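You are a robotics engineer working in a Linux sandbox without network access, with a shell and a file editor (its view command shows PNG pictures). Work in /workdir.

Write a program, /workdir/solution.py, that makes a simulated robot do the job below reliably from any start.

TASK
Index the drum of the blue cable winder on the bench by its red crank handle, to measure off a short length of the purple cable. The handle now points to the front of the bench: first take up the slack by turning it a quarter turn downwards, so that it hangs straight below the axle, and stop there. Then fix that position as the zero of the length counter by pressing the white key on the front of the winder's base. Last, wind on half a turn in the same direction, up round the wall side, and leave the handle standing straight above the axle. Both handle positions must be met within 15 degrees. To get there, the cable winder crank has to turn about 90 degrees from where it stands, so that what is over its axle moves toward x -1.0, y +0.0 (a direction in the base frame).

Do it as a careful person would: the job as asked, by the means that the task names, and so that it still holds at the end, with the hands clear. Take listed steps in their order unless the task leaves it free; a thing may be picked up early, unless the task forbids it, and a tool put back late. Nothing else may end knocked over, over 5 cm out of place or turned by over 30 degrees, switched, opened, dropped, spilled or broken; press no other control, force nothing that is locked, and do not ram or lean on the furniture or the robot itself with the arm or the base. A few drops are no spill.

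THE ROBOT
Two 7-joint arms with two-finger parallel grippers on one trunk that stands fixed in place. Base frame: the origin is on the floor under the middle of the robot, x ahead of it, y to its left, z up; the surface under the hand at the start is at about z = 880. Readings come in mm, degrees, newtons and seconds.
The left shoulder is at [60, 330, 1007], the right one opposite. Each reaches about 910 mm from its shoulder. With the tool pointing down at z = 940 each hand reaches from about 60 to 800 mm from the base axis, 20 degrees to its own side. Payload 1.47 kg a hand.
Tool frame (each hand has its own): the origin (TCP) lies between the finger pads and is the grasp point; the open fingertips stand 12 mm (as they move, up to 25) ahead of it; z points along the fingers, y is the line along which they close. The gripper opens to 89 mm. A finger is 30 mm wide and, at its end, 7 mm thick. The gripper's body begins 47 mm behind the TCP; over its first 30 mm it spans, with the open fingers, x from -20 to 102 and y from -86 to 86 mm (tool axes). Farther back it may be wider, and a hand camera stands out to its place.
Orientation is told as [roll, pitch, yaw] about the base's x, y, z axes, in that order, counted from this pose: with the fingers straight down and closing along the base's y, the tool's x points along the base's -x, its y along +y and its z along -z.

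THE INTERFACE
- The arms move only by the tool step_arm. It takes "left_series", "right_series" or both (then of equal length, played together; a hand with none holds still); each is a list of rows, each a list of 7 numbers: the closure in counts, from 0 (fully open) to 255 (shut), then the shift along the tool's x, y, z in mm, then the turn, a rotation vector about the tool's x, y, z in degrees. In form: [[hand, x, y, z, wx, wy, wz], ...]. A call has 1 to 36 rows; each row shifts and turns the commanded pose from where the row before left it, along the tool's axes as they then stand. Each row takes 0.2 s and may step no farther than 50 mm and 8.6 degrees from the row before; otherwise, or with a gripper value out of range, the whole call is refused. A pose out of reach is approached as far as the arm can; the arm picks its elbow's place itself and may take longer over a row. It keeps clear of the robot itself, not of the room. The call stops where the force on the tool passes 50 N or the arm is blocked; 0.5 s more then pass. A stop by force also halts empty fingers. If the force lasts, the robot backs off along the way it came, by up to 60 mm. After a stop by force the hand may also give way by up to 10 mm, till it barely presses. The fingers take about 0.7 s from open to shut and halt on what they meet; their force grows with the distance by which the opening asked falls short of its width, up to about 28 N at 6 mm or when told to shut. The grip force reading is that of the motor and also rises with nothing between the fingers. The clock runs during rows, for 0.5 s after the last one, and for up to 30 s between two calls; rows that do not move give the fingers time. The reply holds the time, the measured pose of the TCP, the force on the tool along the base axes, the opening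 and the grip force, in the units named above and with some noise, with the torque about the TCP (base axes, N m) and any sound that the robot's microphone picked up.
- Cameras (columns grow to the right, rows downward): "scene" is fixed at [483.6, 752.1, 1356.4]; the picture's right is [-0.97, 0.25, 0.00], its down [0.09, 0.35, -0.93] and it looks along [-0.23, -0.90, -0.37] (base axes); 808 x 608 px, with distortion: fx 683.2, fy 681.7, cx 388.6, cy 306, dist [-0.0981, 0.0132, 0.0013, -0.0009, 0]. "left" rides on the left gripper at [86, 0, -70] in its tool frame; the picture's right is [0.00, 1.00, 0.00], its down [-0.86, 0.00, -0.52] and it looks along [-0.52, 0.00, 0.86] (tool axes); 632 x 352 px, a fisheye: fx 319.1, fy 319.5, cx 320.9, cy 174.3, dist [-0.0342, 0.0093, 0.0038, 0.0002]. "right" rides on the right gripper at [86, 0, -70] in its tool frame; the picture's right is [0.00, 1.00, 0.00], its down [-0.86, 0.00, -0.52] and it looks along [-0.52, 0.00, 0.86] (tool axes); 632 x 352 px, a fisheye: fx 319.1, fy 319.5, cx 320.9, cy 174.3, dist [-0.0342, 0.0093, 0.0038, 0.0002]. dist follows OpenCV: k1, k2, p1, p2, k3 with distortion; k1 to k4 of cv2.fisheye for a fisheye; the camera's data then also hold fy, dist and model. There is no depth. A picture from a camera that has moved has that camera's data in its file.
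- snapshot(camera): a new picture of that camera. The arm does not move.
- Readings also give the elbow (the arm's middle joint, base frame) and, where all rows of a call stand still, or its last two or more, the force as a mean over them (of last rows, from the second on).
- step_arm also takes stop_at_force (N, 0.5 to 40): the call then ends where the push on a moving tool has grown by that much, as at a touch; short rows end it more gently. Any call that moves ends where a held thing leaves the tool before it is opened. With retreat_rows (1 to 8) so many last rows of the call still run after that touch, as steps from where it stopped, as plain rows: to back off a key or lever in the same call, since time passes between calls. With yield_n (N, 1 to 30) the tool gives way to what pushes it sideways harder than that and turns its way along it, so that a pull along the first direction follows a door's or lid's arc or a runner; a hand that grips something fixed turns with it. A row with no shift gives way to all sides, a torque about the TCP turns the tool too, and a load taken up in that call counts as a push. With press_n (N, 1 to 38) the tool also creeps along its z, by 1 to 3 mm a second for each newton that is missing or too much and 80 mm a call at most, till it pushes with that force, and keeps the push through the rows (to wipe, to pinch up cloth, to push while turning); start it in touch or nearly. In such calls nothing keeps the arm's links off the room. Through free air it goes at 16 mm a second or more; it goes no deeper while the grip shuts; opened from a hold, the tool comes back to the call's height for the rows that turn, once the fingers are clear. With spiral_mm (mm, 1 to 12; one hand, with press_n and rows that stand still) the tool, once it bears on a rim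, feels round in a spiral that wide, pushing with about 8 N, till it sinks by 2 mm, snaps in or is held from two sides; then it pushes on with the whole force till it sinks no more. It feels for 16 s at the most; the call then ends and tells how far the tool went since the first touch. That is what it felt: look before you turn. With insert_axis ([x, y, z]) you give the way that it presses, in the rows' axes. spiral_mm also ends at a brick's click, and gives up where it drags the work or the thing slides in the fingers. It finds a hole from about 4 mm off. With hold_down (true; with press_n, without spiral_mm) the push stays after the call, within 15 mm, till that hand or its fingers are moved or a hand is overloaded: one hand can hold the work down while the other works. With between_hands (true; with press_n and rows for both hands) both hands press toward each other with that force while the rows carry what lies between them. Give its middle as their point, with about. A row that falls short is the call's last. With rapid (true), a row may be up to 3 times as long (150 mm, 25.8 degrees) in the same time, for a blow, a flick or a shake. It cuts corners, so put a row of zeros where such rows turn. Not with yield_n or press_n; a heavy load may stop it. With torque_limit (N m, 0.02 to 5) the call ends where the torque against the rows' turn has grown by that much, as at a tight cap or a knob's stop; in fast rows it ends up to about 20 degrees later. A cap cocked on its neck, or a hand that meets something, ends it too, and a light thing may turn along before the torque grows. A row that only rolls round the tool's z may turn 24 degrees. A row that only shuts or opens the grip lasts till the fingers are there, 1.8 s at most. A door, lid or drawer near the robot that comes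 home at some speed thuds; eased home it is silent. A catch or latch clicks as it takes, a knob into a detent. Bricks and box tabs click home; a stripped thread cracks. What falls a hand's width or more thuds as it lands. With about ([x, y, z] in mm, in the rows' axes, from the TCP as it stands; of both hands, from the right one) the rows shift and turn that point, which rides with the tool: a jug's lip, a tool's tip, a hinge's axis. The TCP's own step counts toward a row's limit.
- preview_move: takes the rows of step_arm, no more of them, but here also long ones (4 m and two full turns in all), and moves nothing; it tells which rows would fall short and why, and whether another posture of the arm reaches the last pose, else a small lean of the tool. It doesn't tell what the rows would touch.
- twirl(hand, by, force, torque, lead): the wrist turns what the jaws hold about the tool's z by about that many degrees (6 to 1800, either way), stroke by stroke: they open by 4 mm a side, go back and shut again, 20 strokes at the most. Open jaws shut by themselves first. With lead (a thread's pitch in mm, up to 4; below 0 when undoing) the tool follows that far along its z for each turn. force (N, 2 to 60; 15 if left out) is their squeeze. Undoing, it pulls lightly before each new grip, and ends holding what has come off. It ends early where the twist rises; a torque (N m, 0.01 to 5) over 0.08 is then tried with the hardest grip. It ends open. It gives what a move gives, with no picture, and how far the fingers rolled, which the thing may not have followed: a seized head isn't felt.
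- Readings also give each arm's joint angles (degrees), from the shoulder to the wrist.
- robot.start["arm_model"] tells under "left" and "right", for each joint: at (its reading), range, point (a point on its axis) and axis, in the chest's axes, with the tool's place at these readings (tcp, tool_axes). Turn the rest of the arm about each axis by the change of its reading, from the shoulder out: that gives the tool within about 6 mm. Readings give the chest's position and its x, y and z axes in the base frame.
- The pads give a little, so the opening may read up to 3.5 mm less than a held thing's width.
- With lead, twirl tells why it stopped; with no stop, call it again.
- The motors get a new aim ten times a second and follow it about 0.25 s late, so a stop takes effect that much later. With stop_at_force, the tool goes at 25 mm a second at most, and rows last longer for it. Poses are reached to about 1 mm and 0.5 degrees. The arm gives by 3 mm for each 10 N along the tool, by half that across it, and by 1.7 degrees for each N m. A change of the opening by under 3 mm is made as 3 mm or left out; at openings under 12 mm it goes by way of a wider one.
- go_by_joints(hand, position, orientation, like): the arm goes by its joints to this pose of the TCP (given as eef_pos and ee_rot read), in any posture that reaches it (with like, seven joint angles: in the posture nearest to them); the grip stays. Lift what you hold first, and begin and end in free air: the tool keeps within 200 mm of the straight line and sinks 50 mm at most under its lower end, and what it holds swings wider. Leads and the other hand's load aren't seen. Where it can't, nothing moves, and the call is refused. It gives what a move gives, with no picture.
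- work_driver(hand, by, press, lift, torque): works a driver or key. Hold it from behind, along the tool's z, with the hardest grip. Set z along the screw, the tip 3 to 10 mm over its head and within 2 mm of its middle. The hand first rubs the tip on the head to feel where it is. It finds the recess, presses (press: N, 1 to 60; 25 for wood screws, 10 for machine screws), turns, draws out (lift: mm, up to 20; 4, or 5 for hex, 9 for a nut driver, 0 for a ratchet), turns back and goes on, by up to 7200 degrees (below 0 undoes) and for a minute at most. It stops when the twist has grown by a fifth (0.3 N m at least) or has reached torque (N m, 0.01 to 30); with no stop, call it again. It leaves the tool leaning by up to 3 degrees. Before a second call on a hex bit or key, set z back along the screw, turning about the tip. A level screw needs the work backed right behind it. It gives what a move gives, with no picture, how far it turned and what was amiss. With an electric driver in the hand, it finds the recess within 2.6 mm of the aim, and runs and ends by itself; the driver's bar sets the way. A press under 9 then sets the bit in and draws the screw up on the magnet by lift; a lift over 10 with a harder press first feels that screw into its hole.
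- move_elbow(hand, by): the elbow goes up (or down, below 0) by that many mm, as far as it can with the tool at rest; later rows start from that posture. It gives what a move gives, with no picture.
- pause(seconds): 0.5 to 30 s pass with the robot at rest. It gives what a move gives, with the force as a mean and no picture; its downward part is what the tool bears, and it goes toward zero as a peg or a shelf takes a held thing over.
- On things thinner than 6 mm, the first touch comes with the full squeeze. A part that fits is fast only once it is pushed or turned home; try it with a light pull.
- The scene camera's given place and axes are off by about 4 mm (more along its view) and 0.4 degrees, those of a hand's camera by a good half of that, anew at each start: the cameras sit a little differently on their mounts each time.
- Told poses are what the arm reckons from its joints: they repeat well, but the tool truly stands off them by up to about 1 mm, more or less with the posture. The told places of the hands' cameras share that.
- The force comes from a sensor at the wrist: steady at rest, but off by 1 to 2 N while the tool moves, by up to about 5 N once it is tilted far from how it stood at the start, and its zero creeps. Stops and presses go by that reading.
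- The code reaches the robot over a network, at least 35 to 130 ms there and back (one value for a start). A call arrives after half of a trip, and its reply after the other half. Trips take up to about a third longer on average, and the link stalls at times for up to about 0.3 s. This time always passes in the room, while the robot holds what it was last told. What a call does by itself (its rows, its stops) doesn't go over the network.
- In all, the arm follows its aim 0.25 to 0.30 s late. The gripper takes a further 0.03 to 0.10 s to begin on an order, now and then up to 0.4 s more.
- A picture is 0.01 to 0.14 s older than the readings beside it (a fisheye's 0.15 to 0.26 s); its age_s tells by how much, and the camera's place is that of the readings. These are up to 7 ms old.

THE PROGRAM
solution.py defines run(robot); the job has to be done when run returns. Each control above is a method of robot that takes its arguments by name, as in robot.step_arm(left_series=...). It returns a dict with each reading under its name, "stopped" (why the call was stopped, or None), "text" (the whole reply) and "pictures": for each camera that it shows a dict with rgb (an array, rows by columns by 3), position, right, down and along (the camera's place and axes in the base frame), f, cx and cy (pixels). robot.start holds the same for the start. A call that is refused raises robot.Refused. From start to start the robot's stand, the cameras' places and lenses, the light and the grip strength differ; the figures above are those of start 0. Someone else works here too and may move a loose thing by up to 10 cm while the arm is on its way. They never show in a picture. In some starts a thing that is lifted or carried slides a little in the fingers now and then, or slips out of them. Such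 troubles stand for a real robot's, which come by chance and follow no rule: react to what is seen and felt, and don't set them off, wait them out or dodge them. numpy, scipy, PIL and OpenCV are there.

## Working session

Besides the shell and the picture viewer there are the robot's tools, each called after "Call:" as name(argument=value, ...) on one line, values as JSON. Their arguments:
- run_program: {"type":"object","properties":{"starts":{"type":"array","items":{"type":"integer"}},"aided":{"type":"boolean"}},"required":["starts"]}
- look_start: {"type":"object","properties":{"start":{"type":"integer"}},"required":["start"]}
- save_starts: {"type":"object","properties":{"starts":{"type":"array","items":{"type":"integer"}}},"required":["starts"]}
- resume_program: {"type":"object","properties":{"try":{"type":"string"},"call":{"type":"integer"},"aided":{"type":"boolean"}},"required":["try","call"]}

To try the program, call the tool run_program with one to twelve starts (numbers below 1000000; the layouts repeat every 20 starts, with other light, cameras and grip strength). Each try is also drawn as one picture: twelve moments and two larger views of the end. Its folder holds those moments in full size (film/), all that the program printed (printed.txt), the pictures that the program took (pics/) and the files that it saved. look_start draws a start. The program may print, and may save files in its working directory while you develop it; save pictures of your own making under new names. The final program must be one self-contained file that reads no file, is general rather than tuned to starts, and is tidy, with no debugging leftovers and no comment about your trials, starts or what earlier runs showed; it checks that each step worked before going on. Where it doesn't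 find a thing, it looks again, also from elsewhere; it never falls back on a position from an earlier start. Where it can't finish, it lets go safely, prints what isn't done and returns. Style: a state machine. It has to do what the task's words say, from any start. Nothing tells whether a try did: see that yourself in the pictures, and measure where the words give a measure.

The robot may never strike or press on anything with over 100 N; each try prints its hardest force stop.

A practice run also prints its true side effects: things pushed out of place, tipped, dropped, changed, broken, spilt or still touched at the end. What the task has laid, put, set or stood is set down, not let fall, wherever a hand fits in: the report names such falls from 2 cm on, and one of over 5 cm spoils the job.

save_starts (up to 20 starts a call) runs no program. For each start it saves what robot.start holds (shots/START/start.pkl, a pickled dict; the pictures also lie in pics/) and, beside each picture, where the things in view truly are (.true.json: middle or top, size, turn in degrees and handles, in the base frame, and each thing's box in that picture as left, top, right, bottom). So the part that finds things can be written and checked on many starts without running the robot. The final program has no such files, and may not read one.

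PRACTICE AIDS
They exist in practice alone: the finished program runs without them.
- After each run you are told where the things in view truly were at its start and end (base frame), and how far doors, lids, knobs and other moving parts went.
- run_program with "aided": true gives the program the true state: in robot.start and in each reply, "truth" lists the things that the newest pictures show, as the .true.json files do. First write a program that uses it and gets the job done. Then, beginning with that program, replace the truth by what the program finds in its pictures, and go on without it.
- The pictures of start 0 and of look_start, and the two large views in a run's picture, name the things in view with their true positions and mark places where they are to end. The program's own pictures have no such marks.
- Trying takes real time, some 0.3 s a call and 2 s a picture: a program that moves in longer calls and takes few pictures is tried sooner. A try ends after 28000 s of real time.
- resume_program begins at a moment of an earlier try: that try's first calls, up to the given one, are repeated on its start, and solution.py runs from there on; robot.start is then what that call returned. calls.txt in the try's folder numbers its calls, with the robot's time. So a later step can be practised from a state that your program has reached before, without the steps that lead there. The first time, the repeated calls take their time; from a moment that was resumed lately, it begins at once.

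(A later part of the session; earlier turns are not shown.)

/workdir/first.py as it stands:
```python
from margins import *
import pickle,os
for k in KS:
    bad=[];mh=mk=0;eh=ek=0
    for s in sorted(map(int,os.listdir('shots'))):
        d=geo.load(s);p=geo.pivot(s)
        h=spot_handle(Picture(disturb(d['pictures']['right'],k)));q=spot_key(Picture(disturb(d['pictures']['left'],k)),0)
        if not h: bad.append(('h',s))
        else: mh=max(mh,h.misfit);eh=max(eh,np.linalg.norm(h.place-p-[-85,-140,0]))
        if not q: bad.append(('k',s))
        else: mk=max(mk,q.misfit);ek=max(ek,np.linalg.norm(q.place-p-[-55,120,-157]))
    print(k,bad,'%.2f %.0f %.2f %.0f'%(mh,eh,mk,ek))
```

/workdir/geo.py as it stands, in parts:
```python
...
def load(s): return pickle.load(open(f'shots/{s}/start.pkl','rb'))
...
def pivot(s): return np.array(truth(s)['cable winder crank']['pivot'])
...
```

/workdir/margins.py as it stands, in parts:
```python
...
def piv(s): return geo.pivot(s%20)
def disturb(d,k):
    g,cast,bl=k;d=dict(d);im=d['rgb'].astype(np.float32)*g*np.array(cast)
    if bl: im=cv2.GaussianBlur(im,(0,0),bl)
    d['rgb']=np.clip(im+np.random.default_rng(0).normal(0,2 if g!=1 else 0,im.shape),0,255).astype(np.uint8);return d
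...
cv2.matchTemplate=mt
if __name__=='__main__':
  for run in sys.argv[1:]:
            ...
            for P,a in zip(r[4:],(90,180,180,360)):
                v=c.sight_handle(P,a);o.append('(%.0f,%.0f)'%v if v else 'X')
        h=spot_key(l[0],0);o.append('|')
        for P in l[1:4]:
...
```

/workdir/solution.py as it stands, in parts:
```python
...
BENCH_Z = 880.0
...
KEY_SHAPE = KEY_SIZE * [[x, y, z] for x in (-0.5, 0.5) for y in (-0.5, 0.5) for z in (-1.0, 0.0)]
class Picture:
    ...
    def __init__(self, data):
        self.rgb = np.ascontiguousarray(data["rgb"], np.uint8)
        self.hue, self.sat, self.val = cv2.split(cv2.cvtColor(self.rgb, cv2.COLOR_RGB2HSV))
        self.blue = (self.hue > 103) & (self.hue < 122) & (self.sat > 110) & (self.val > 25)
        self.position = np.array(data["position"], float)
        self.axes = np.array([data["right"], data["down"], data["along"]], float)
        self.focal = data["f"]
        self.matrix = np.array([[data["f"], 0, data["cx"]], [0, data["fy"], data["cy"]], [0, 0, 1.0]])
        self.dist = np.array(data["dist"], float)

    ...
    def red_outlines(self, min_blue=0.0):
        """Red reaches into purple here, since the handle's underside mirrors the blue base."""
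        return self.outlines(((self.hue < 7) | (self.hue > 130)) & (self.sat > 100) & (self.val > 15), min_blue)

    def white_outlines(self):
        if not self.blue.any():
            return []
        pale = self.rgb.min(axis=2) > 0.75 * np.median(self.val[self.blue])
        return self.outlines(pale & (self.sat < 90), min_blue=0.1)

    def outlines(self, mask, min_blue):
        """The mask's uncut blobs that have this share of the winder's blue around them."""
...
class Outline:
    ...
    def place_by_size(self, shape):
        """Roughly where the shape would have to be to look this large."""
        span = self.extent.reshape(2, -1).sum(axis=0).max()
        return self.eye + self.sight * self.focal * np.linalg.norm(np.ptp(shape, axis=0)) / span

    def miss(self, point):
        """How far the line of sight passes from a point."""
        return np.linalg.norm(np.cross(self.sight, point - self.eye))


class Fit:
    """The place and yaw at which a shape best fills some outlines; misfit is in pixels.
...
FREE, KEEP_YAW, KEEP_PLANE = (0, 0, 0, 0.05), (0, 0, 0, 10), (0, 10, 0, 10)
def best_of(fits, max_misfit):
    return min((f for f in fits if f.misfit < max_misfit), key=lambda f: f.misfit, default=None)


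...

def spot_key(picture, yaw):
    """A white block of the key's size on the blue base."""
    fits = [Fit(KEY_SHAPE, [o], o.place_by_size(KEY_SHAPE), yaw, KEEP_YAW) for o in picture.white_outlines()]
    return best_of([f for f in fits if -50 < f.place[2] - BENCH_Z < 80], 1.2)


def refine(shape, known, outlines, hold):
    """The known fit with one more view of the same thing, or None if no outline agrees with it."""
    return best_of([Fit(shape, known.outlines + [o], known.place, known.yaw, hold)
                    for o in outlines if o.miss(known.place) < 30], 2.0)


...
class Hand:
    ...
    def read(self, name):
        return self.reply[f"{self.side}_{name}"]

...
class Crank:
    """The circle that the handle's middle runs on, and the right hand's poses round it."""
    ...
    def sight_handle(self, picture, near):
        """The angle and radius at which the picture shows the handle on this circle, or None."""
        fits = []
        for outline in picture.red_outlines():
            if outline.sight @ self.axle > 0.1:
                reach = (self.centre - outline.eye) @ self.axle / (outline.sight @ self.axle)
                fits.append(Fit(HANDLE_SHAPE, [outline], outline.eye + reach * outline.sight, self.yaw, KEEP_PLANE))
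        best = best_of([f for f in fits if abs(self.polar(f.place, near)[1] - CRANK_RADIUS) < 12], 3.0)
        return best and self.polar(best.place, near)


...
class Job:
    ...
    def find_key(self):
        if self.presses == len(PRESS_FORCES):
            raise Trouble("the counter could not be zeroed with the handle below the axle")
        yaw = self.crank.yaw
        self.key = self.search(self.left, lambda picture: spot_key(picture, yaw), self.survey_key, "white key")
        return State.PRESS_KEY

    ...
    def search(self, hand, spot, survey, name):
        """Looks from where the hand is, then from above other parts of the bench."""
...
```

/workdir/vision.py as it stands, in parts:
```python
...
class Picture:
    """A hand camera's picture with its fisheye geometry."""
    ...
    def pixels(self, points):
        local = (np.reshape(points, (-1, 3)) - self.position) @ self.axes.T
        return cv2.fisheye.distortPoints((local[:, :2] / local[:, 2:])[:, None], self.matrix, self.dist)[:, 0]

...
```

Call:
save_starts(starts=[120,121,122,123,124,125,126,127,128,129,130,131,132,133,134,135,136,137,138,139])

```text
shots/120: start.pkl, pics/000_scene.true.json, pics/000_right.true.json, pics/000_left.true.json
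shots/121: start.pkl, pics/000_scene.true.json, pics/000_right.true.json, pics/000_left.true.json
shots/122: start.pkl, pics/000_scene.true.json, pics/000_right.true.json, pics/000_left.true.json
shots/123: start.pkl, pics/000_scene.true.json, pics/000_right.true.json, pics/000_left.true.json
shots/124: start.pkl, pics/000_scene.true.json, pics/000_right.true.json, pics/000_left.true.json
shots/125: start.pkl, pics/000_scene.true.json, pics/000_right.true.json, pics/000_left.true.json
shots/126: start.pkl, pics/000_scene.true.json, pics/000_right.true.json, pics/000_left.true.json
shots/127: start.pkl, pics/000_scene.true.json, pics/000_right.true.json, pics/000_left.true.json
shots/128: start.pkl, pics/000_scene.true.json, pics/000_right.true.json, pics/000_left.true.json
shots/129: start.pkl, pics/000_scene.true.json, pics/000_right.true.json, pics/000_left.true.json
shots/130: start.pkl, pics/000_scene.true.json, pics/000_right.true.json, pics/000_left.true.json
shots/131: start.pkl, pics/000_scene.true.json, pics/000_right.true.json, pics/000_left.true.json
shots/132: start.pkl, pics/000_scene.true.json, pics/000_right.true.json, pics/000_left.true.json
shots/133: start.pkl, pics/000_scene.true.json, pics/000_right.true.json, pics/000_left.true.json
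shots/134: start.pkl, pics/000_scene.true.json, pics/000_right.true.json, pics/000_left.true.json
shots/135: start.pkl, pics/000_scene.true.json, pics/000_right.true.json, pics/000_left.true.json
shots/136: start.pkl, pics/000_scene.true.json, pics/000_right.true.json, pics/000_left.true.json
shots/137: start.pkl, pics/000_scene.true.json, pics/000_right.true.json, pics/000_left.true.json
shots/138: start.pkl, pics/000_scene.true.json, pics/000_right.true.json, pics/000_left.true.json
shots/139: start.pkl, pics/000_scene.true.json, pics/000_right.true.json, pics/000_left.true.json
```

```bash
cd /workdir; python - <<'E'
from margins import *
import os
rows=[]
for s in sorted(map(int,os.listdir('shots'))):
    d=geo.load(s);p=geo.pivot(s)*[1,1,0]
    for c,pts in(('left',[[-20,150,894],[-150,150,880],[-62,120,905]]),('right',[[-30,-160,894],[-150,-200,880],[-85,-140,1062]])):
        P=Picture(d['pictures'][c]);uv=np.round(P.pixels(np.array(pts)+p)).astype(int)
        rows.append([np.median(ch[v-1:v+2,u-1:u+2]) for u,v in uv for ch in (P.hue,P.sat,P.val)])
rows=np.array(rows);np.set_printoptions(suppress=True,linewidth=150)
for n,r in(('left blue/teal/key',rows[0::2]),('right blue/teal/handle',rows[1::2])): print(n);print(np.percentile(r,[0,10,50,90,100],axis=0).round())
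E
```

```text
left blue/teal/key
[[ 30.  51.  12.  89.  93.  64.  15.   8. 146.]
 [ 50.  72.  19.  91.  99.  87.  18.  14. 182.]
 [107. 126.  48.  93. 108. 102.  23.  29. 210.]
 [108. 148. 116.  96. 120. 121.  35.  46. 233.]
 [109. 198. 145.  97. 131. 130.  60.  54. 255.]]
right blue/teal/handle
[[106. 142. 112.  87.  84.  91.   1. 145. 175.]
 [107. 146. 116.  91.  88. 100.   1. 157. 198.]
 [108. 154. 134.  93.  98. 110.   2. 167. 222.]
 [108. 161. 156.  96. 112. 130.   2. 176. 254.]
 [108. 170. 165.  97. 122. 138.   3. 200. 255.]]
```

```bash
cd /workdir; python - <<'E'
s=open('solution.py').read()
def rep(a,b):
    global s
    assert s.count(a)==1,(s.count(a),a)
    s=s.replace(a,b)
rep('''        return self.outlines(((self.hue < 7) | (self.hue > 130)) & (self.sat > 100) & (self.val > 15), min_blue)
''','''        redness = self.rgb[..., 0].astype(int) - self.rgb[..., 1]
        return self.outlines(((self.hue < 8) | (self.hue > 130)) & (self.sat > 105) & (redness > 0.1 * np.median(self.val)), min_blue)
''')
rep('(self.hue > 103) & (self.hue < 122) & (self.sat > 110)','(self.hue > 101) & (self.hue < 122) & (self.sat > 100)')
rep('(self.sat < 90)','(self.sat < 110)')
rep('''        redness = self.rgb[..., 0].astype(int) - self.rgb[..., 1]
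        return self.outlines(((self.hue < 8) | (self.hue > 130)) & (self.sat > 105) & (redness > 0.1 * np.median(self.val)), min_blue)
''','''        above_grain = self.rgb[..., 0].astype(int) - self.rgb[..., 1] > 0.14 * np.median(self.val)
        return self.outlines(((self.hue < 8) | (self.hue > 130)) & (self.sat > 105) & above_grain, min_blue)
''')
rep('if o.miss(known.place) < 30], 2.0)','if o.miss(known.place) < 30], 2.5)')
open('solution.py','w').write(s);open('sol_v2.py','w').write(s)
m=open('margins.py').read()
m=m.replace("v=c.sight_handle(P,a);o.append('(%.0f,%.0f)'%v if v else 'X')","v=c.sight_handle(P,a);o.append('(%.0f,%.0f,%.1f)'%(*v,LB[0].misfit) if v else 'X')").replace("if __name__","LB=[0];ob=S.best_of\ndef bo(*a):\n    LB[0]=ob(*a);return LB[0]\nS.best_of=bo\nif __name__")
open('margins.py','w').write(m)
E
python margins.py runs/007_start6 runs/007_start11 runs/007_start16 | cut -d'|' -f1; python first.py
```

```text
6 0 0.39 0.40 0.40 0.91 [-1. -1.  2.] y0.2 (90,85,0.8) (179,88,1.7) (179,87,1.4) (359,83,1.1) 
6 1 0.52 0.49 0.46 1.09 [-1.  0.  2.] y0.8 (90,86,1.1) (179,88,1.1) (179,87,1.0) (359,83,1.3) 
6 2 0.45 0.45 0.42 0.93 [-1. -1.  2.] y0.4 (90,85,0.9) (179,88,1.3) (179,87,1.2) (359,83,1.1) 
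6 3 0.50 0.61 0.57 1.01 [-1. -1.  2.] y0.5 (90,86,1.1) (179,88,1.0) (179,87,0.9) (359,83,1.1) 
6 4 0.50 0.54 0.58 1.16 [-1. -1.  2.] y0.3 (90,85,0.9) (179,88,1.5) (179,88,1.5) (359,83,1.3) 
6 5 0.45 0.47 0.46 1.04 [-1. -0.  2.] y0.7 (90,85,1.1) (179,88,1.2) (179,87,1.1) (359,83,1.1) 
6 6 0.50 0.50 0.60 1.40 [-1. -0.  2.] y0.7 (90,85,1.2) (179,88,1.6) (179,88,1.6) (359,83,1.3) 
6 7 0.52 0.57 0.55 0.99 [-1. -1.  2.] y0.4 (90,86,1.3) (179,88,0.9) (179,87,0.8) (359,83,1.1) 
11 0 0.44 0.67 0.68 0.79 [-3. -3. -1.] y-0.1 (90,86,0.6) (181,86,1.7) (181,86,1.8) (361,90,1.5) 
11 1 0.45 0.69 0.70 1.13 [-3. -3. -0.] y0.3 (90,86,1.5) (181,86,1.2) (181,87,1.2) (361,90,1.2) 
11 2 0.37 0.71 0.72 0.85 [-3. -3. -1.] y-0.0 (90,86,0.7) (181,86,1.6) (181,86,1.6) (361,90,1.4) 
11 3 0.44 0.77 0.69 0.86 [-3. -3. -0.] y-0.0 (90,86,0.7) (181,86,1.4) (181,87,1.2) (361,89,1.2) 
11 4 0.57 0.86 0.86 0.98 [-3. -3. -1.] y0.0 (90,86,0.7) (181,86,2.1) (181,87,1.8) (361,90,1.5) 
11 5 0.50 0.75 0.74 0.94 [-3. -3. -0.] y0.3 (90,86,0.8) (181,86,1.7) (181,86,1.4) (361,89,1.2) 
11 6 0.53 0.82 0.88 1.19 [-3. -3. -1.] y0.0 (90,86,0.7) (181,87,2.3) (181,87,1.8) (361,90,1.6) 
11 7 0.36 0.62 0.59 0.81 [-3. -3. -0.] y0.2 (90,86,0.8) (181,86,1.2) (181,86,1.1) (361,89,1.3) 
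16 0 0.30 0.39 0.43 0.71 [-0. -2.  1.] y0.0 (90,85,0.6) (180,86,1.5) (180,86,1.5) (360,85,1.1) 
16 1 0.23 0.39 0.39 0.83 [-0. -1.  1.] y0.4 (89,86,2.4) (180,86,1.0) (180,86,1.2) (360,85,1.1) 
16 2 0.30 0.38 0.41 0.69 [-0. -2.  1.] y0.0 (90,85,0.5) (180,86,1.5) (180,86,1.6) (360,85,1.1) 
16 3 0.27 0.46 0.48 0.81 [-0. -1.  1.] y0.4 (90,86,1.6) (180,86,0.9) (180,86,0.9) (360,85,0.9) 
16 4 0.32 0.39 0.52 0.85 [-0. -2.  1.] y-0.1 (90,85,0.6) (180,87,1.6) (180,86,1.7) (360,85,1.2) 
16 5 0.30 0.41 0.43 0.82 [-0. -1.  1.] y0.5 (90,85,1.0) (180,86,1.4) (180,86,1.4) (360,84,1.1) 
16 6 0.34 0.45 0.64 1.06 [-0. -2.  1.] y-0.0 (90,85,0.7) (180,87,1.6) (180,87,1.6) (360,85,1.3) 
16 7 0.32 0.47 0.47 0.87 [-0. -2.  1.] y0.4 (90,86,1.3) (180,86,0.9) (180,86,0.9) (360,85,0.8) 
(1, (1, 1, 1), 0) [] 0.55 7 0.38 22
(0.65, (1, 1, 1), 0) [] 0.58 7 0.46 23
(1.35, (1, 1, 1), 0) [] 0.57 7 0.41 22
(1.001, (1.12, 1, 0.88), 0) [('k', 136)] 0.47 10 0.46 35
(1.001, (0.88, 1, 1.12), 0) [] 0.57 11 0.41 32
(1.001, (1, 1, 1), 1.0) [] 0.66 8 0.46 26
(0.7, (0.82, 1, 1.18), 0.7) [] 0.67 12 0.38 49
(1.2, (1.18, 1, 0.82), 0.7) [('k', 2), ('k', 5), ('k', 11), ('k', 12), ('k', 18), ('k', 19), ('k', 127), ('k', 128), ('k', 135), ('k', 136)] 0.51 12 1.08 140
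```

```bash
cd /workdir; sed -i 's/(self.hue < 122) & (self.sat > 100)/(self.hue < 122) \& (self.sat > 70)/; s/CRANK_RADIUS) < 12\], 3.0)/CRANK_RADIUS) < 12], 4.0)/' solution.py; cp solution.py sol_v2.py; python first.py; python margins.py runs/007_start6 runs/007_start11 runs/007_start16 | cut -d'|' -f2 | paste - -
cat >> solution.py <<'E'


_real_run = run
class Faulty:
    """Temporary fault injection."""
    def __init__(s, r):
        s.r=r; s.start=r.start; s.Refused=r.Refused; s.snaps={'left':0,'right':0}; s.arcs=0; s.down=0
        s.mode=int(round(r.start['right_eef_pos'][0]))
    def pause(s,**k): return s.r.pause(**k)
    def snapshot(s,camera):
        r=s.r.snapshot(camera=camera); s.snaps[camera]+=1; n=s.snaps[camera]
        blind={'right':(1,2,8,9,10) ,'left':(1,2,3)}[camera] if s.mode%2==0 else ()
        if n in blind:
            r['pictures'][camera]['rgb']=r['pictures'][camera]['rgb']*0+40; print('  [blind]',camera,n)
        return r
    def step_arm(s,**k):
        if k.get('stop_at_force')==30.0:
            s.arcs+=1
            if s.mode%2==1 and s.arcs in (2,7):
                print('  [jaws forced open]')
                r=s.r.step_arm(right_series=[[0,0,0,0,0,0,0]]*2); r=s.r.step_arm(right_series=[[0]+k['right_series'][0][1:]]+[[0]+x[1:] for x in k['right_series'][1:]]); return r
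        r=s.r.step_arm(**k)
        if s.mode%2==1 and 'left_series' in k and len(k['left_series'])==1 and 'stop_at_force' not in k:
            s.down+=1
            if s.down==2: r['left_wrist_force']=[0,0,15.]; print('  [false touch]')
        return r
def run(robot): _real_run(Faulty(robot))
E
python -c "
import geo
print([(s,round(geo.load(s)['right_eef_pos'][0])%2) for s in range(20)])"
```

```text
(1, (1, 1, 1), 0) [] 0.55 7 0.41 22
(0.65, (1, 1, 1), 0) [] 0.58 7 0.46 23
(1.35, (1, 1, 1), 0) [] 0.57 7 0.40 20
(1.001, (1.12, 1, 0.88), 0) [('k', 136)] 0.47 10 0.46 36
(1.001, (0.88, 1, 1.12), 0) [] 0.57 11 0.48 407
(1.001, (1, 1, 1), 1.0) [] 0.66 8 0.43 26
(0.7, (0.82, 1, 1.18), 0.7) [] 0.67 12 0.40 402
(1.2, (1.18, 1, 0.82), 0.7) [('k', 2), ('k', 5), ('k', 11), ('k', 18), ('k', 19), ('k', 120), ('k', 127), ('k', 128), ('k', 135), ('k', 139)] 0.51 12 1.04 132
 0.24 0.52 0.52 0.66 [-1. -2. -3.] False0.37 True0.99	 0.25 0.52 0.53 0.65 [-1. -2. -2.] False0.37 True0.98
 0.25 0.49 0.50 0.65 [-1. -2. -3.] False0.35 True0.99	 0.38 0.49 0.48 0.52 [-1. -2. -1.] False0.37 True0.98
 0.22 0.57 0.56 0.67 [-0. -2. -3.] False0.37 True0.99	 0.31 0.49 0.49 0.57 [-2. -2. -0.] False0.34 True0.98
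 0.32 0.78 0.76 0.84 [ 1. -3. -5.] False0.34 True0.99	 0.32 0.43 0.41 0.53 [-3. -1.  1.] False0.34 True0.98
 0.23 0.35 0.48 0.52 [-0.  4. -2.] False0.37 True0.98	 0.23 0.35 0.50 0.50 [-0.  4. -2.] False0.36 True0.98
 0.23 0.35 0.48 0.50 [-0.  4. -2.] False0.36 True0.99	 0.29 0.43 0.48 0.51 [-1.  4. -1.] False0.37 True0.98
 0.21 0.27 0.49 0.52 [ 1.  3. -4.] False0.38 True0.99	 0.40 0.47 0.55 0.55 [-1.  4. -1.] False0.37 True0.98
 0.27 0.36 0.59 0.63 [ 1.  3. -5.] False0.36 True0.98	 X X X
 0.30 0.66 0.62 0.90 [-0. -5. -3.] False0.37 True0.99	 0.36 0.64 0.60 0.89 [-0. -5. -3.] False0.36 True0.99
 0.29 0.66 0.63 0.91 [-0. -5. -3.] False0.33 True0.99	 0.29 0.46 0.57 0.75 [-1. -5. -1.] False0.37 True0.99
 0.10 0.65 0.58 0.86 [ 1. -5. -4.] False0.36 True0.99	 0.35 0.56 0.62 0.86 [-1. -5. -1.] False0.36 True0.99
 0.22 0.83 0.78 1.07 [ 2. -6. -6.] False0.33 True0.99	 0.28 0.49 0.68 0.84 [-2. -4.  2.] False0.35 True0.99
[(0, 0), (1, 1), (2, 1), (3, 0), (4, 1), (5, 0), (6, 0), (7, 1), (8, 0), (9, 1), (10, 0), (11, 1), (12, 1), (13, 0), (14, 0), (15, 0), (16, 0), (17, 1), (18, 1), (19, 0)]
```

```bash
cd /workdir; python - <<'E'
s=open('solution.py').read()
def rep(a,b):
    global s
    assert s.count(a)==1,(s.count(a),a)
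    s=s.replace(a,b)
rep('(self.sat > 70)','(self.sat > 95)')
rep('(self.sat < 110)','(self.sat < 135)')
rep('''def spot_key(picture, yaw):
    """A white block of the key's size on the blue base."""
    fits = [Fit(KEY_SHAPE, [o], o.place_by_size(KEY_SHAPE), yaw, KEEP_YAW) for o in picture.white_outlines()]
    return best_of([f for f in fits if -50 < f.place[2] - BENCH_Z < 80], 1.2)
''','''def spot_key(picture, crank):
    """A white block of the key's size on the blue base, across the drum from the crank."""
    def on_base(place):
        x, y, _ = crank.axes.T @ (place - crank.centre)
        return -150 < x < 50 and 150 < y < 330 and -50 < place[2] - BENCH_Z < 80

    fits = [Fit(KEY_SHAPE, [o], o.place_by_size(KEY_SHAPE), crank.yaw, KEEP_YAW) for o in picture.white_outlines()]
    return best_of([f for f in fits if on_base(f.place)], 1.2)
''')
rep('''        yaw = self.crank.yaw
        self.key = self.search(self.left, lambda picture: spot_key(picture, yaw), self.survey_key, "white key")
''','''        self.key = self.search(self.left, lambda picture: spot_key(picture, self.crank), self.survey_key, "white key")
''')
open('solution.py','w').write(s);open('sol_v2.py','w').write(s[:s.index('\n\n_real_run')])
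for f in ('first.py','margins.py'):
    m=open(f).read().replace("k)),0)","k)),CK(p))").replace("spot_key(l[0],0)","spot_key(l[0],CK(p))")
    if f=='margins.py': m=m.replace("def disturb","def CK(p):\n    class H: place=p+[-85,-140,0];yaw=0\n    return Crank(H)\ndef disturb")
    open(f,'w').write(m)
E
python first.py
```

```text
(1, (1, 1, 1), 0) [] 0.55 7 0.41 22
(0.65, (1, 1, 1), 0) [] 0.58 7 0.46 23
(1.35, (1, 1, 1), 0) [] 0.57 7 0.41 22
(1.001, (1.12, 1, 0.88), 0) [('k', 136)] 0.47 10 0.46 35
(1.001, (0.88, 1, 1.12), 0) [] 0.57 11 0.42 32
(1.001, (1, 1, 1), 1.0) [] 0.66 8 0.46 26
(0.7, (0.82, 1, 1.18), 0.7) [] 0.67 12 0.38 43
(1.2, (1.18, 1, 0.82), 0.7) [('k', 2), ('k', 5), ('k', 11), ('k', 12), ('k', 18), ('k', 19), ('k', 120), ('k', 127), ('k', 128), ('k', 135), ('k', 136)] 0.51 12 0.53 39
```

Call:
run_program(starts=[3,9], aided=true)

```text
start 3: the program ran to its end; ended at 127 s after 102 calls; force stops 0; side effects: none; picture: runs/009_start3/film.png
truly, at the start (base frame, mm): cable winder crank middle [499.0, 28.0, 1062.0], turned to 90.0 degrees (shut 0.0, open 360.0); cable winder zero key middle [445.0, 150.0, 902.0], slid to -0.0 (shut 0.0, open 3.0); crimp press left die middle [510.0, -488.0, 987.0], slid to -0.0 (shut 0.0, open 7.0)
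truly, at the end (base frame, mm): cable winder crank middle [500.0, 28.0, 1063.0], turned to 358.7 degrees (shut 0.0, open 360.0); cable winder zero key middle [445.0, 150.0, 902.0], slid to -0.0 (shut 0.0, open 3.0); converter box middle [786.0, -88.0, 1363.0], turned -87.0 degrees; worn power lead second plug middle [456.0, 260.0, 897.0], turned -90.0 degrees; worn power lead first plug middle [456.0, 330.0, 897.0], turned -90.0 degrees; power lead second plug middle [456.0, 405.0, 897.0], turned -90.0 degrees; converter box middle [787.0, -404.0, 1363.0], turned -93.0 degrees; converter box middle [787.0, 69.0, 1363.0], turned -92.0 degrees; converter box middle [786.0, 64.0, 1389.0], turned -85.0 degrees; power lead first plug middle [456.0, 475.0, 897.0], turned -90.0 degrees
truly, parts that move: cable winder crank turns from 0 (shut) to 360 (open) degrees: 90 at the start, 89.2 to 358.7 on the way, 358.7 at the end; cable winder zero key slides from 0 (shut) to 3 (open) mm: -0 at the start, -0 to 3 on the way, -0 at the end; crimp press left die slides from 0 (shut) to 7 (open) mm: -0 at the start, -0 to -0 on the way, -0 at the end; crimp press right die slides from 0 (shut) to 7 (open) mm: -0 at the start, -0 to -0 on the way, -0 at the end; crimp press lever turns from 0 (shut) to 75 (open) degrees: -0 at the start, -0 to -0 on the way, -0 at the end; safety tester start key slides from 0 (shut) to 3 (open) mm: -0 at the start, -0 to -0 on the way, -0 at the end
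  [blind] right 1
  [blind] right 2
The red handle is at [ 417. -110. 1064.].
The handle stands at 90.0 degrees.
  [blind] right 8
  [blind] right 9
  [blind] right 10
The handle stands at 179.0 degrees.
  [blind] left 1
  [blind] left 2
  [blind] left 3
The white key is at [441. 150. 906.].
Key pressed. Click heard: True. Counter reads zero: True.
The handle stands at 179.3 degrees.
The handle stands at 359.0 degrees.
All three steps are done.

start 9: the program ran to its end; ended at 154 s after 118 calls; force stops 0; side effects: none; picture: runs/009_start9/film.png
truly, at the start (base frame, mm): cable winder crank middle [549.0, 28.0, 1062.0], turned to 90.0 degrees (shut 0.0, open 360.0); cable winder zero key middle [495.0, 150.0, 902.0], slid to -0.0 (shut 0.0, open 3.0); worn power lead second plug middle [506.0, 260.0, 897.0], turned -90.0 degrees; worn power lead first plug middle [506.0, 330.0, 897.0], turned -90.0 degrees; power lead second plug middle [506.0, 405.0, 897.0], turned -90.0 degrees; crimp press left die middle [560.0, -488.0, 987.0], slid to -0.0 (shut 0.0, open 7.0)
truly, at the end (base frame, mm): cable winder crank middle [550.0, 28.0, 1063.0], turned to 360.5 degrees (shut 0.0, open 360.0); cable winder zero key middle [495.0, 150.0, 902.0], slid to -0.0 (shut 0.0, open 3.0); worn power lead second plug middle [506.0, 260.0, 897.0], turned -90.0 degrees; converter box middle [836.0, -88.0, 1363.0], turned -87.0 degrees; worn power lead first plug middle [506.0, 330.0, 897.0], turned -90.0 degrees; power lead second plug middle [506.0, 405.0, 897.0], turned -90.0 degrees; converter box middle [837.0, 70.0, 1363.0], turned -92.0 degrees; power lead first plug middle [506.0, 475.0, 897.0], turned -90.0 degrees; converter box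 middle [836.0, 65.0, 1389.0], turned -85.0 degrees; crimp press right die middle [560.0, -532.0, 987.0], slid to -0.0 (shut 0.0, open 7.0)
truly, parts that move: cable winder crank turns from 0 (shut) to 360 (open) degrees: 90 at the start, 89 to 360.5 on the way, 360.5 at the end; cable winder zero key slides from 0 (shut) to 3 (open) mm: -0 at the start, -0 to 3 on the way, -0 at the end; crimp press left die slides from 0 (shut) to 7 (open) mm: -0 at the start, -0 to -0 on the way, -0 at the end; crimp press right die slides from 0 (shut) to 7 (open) mm: -0 at the start, -0 to -0 on the way, -0 at the end; crimp press lever turns from 0 (shut) to 75 (open) degrees: -0 at the start, -0 to -0 on the way, -0 at the end; safety tester start key slides from 0 (shut) to 3 (open) mm: -0 at the start, -0 to -0 on the way, -0 at the end
The red handle is at [ 461. -108. 1065.].
The handle stands at 89.5 degrees.
  [jaws forced open]
The handle left the jaws before 149 degrees.
The handle stands at 124.2 degrees.
The handle stands at 177.9 degrees.
The white key is at [499. 152. 899.].
  [false touch]
Key pressed. Click heard: False. Counter reads zero: False.
The white key is at [499. 152. 900.].
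Key pressed. Click heard: True. Counter reads zero: True.
The handle stands at 177.7 degrees.
  [jaws forced open]
The handle left the jaws before 267 degrees.
The handle stands at 247.5 degrees.
The handle stands at 359.2 degrees.
All three steps are done.
```

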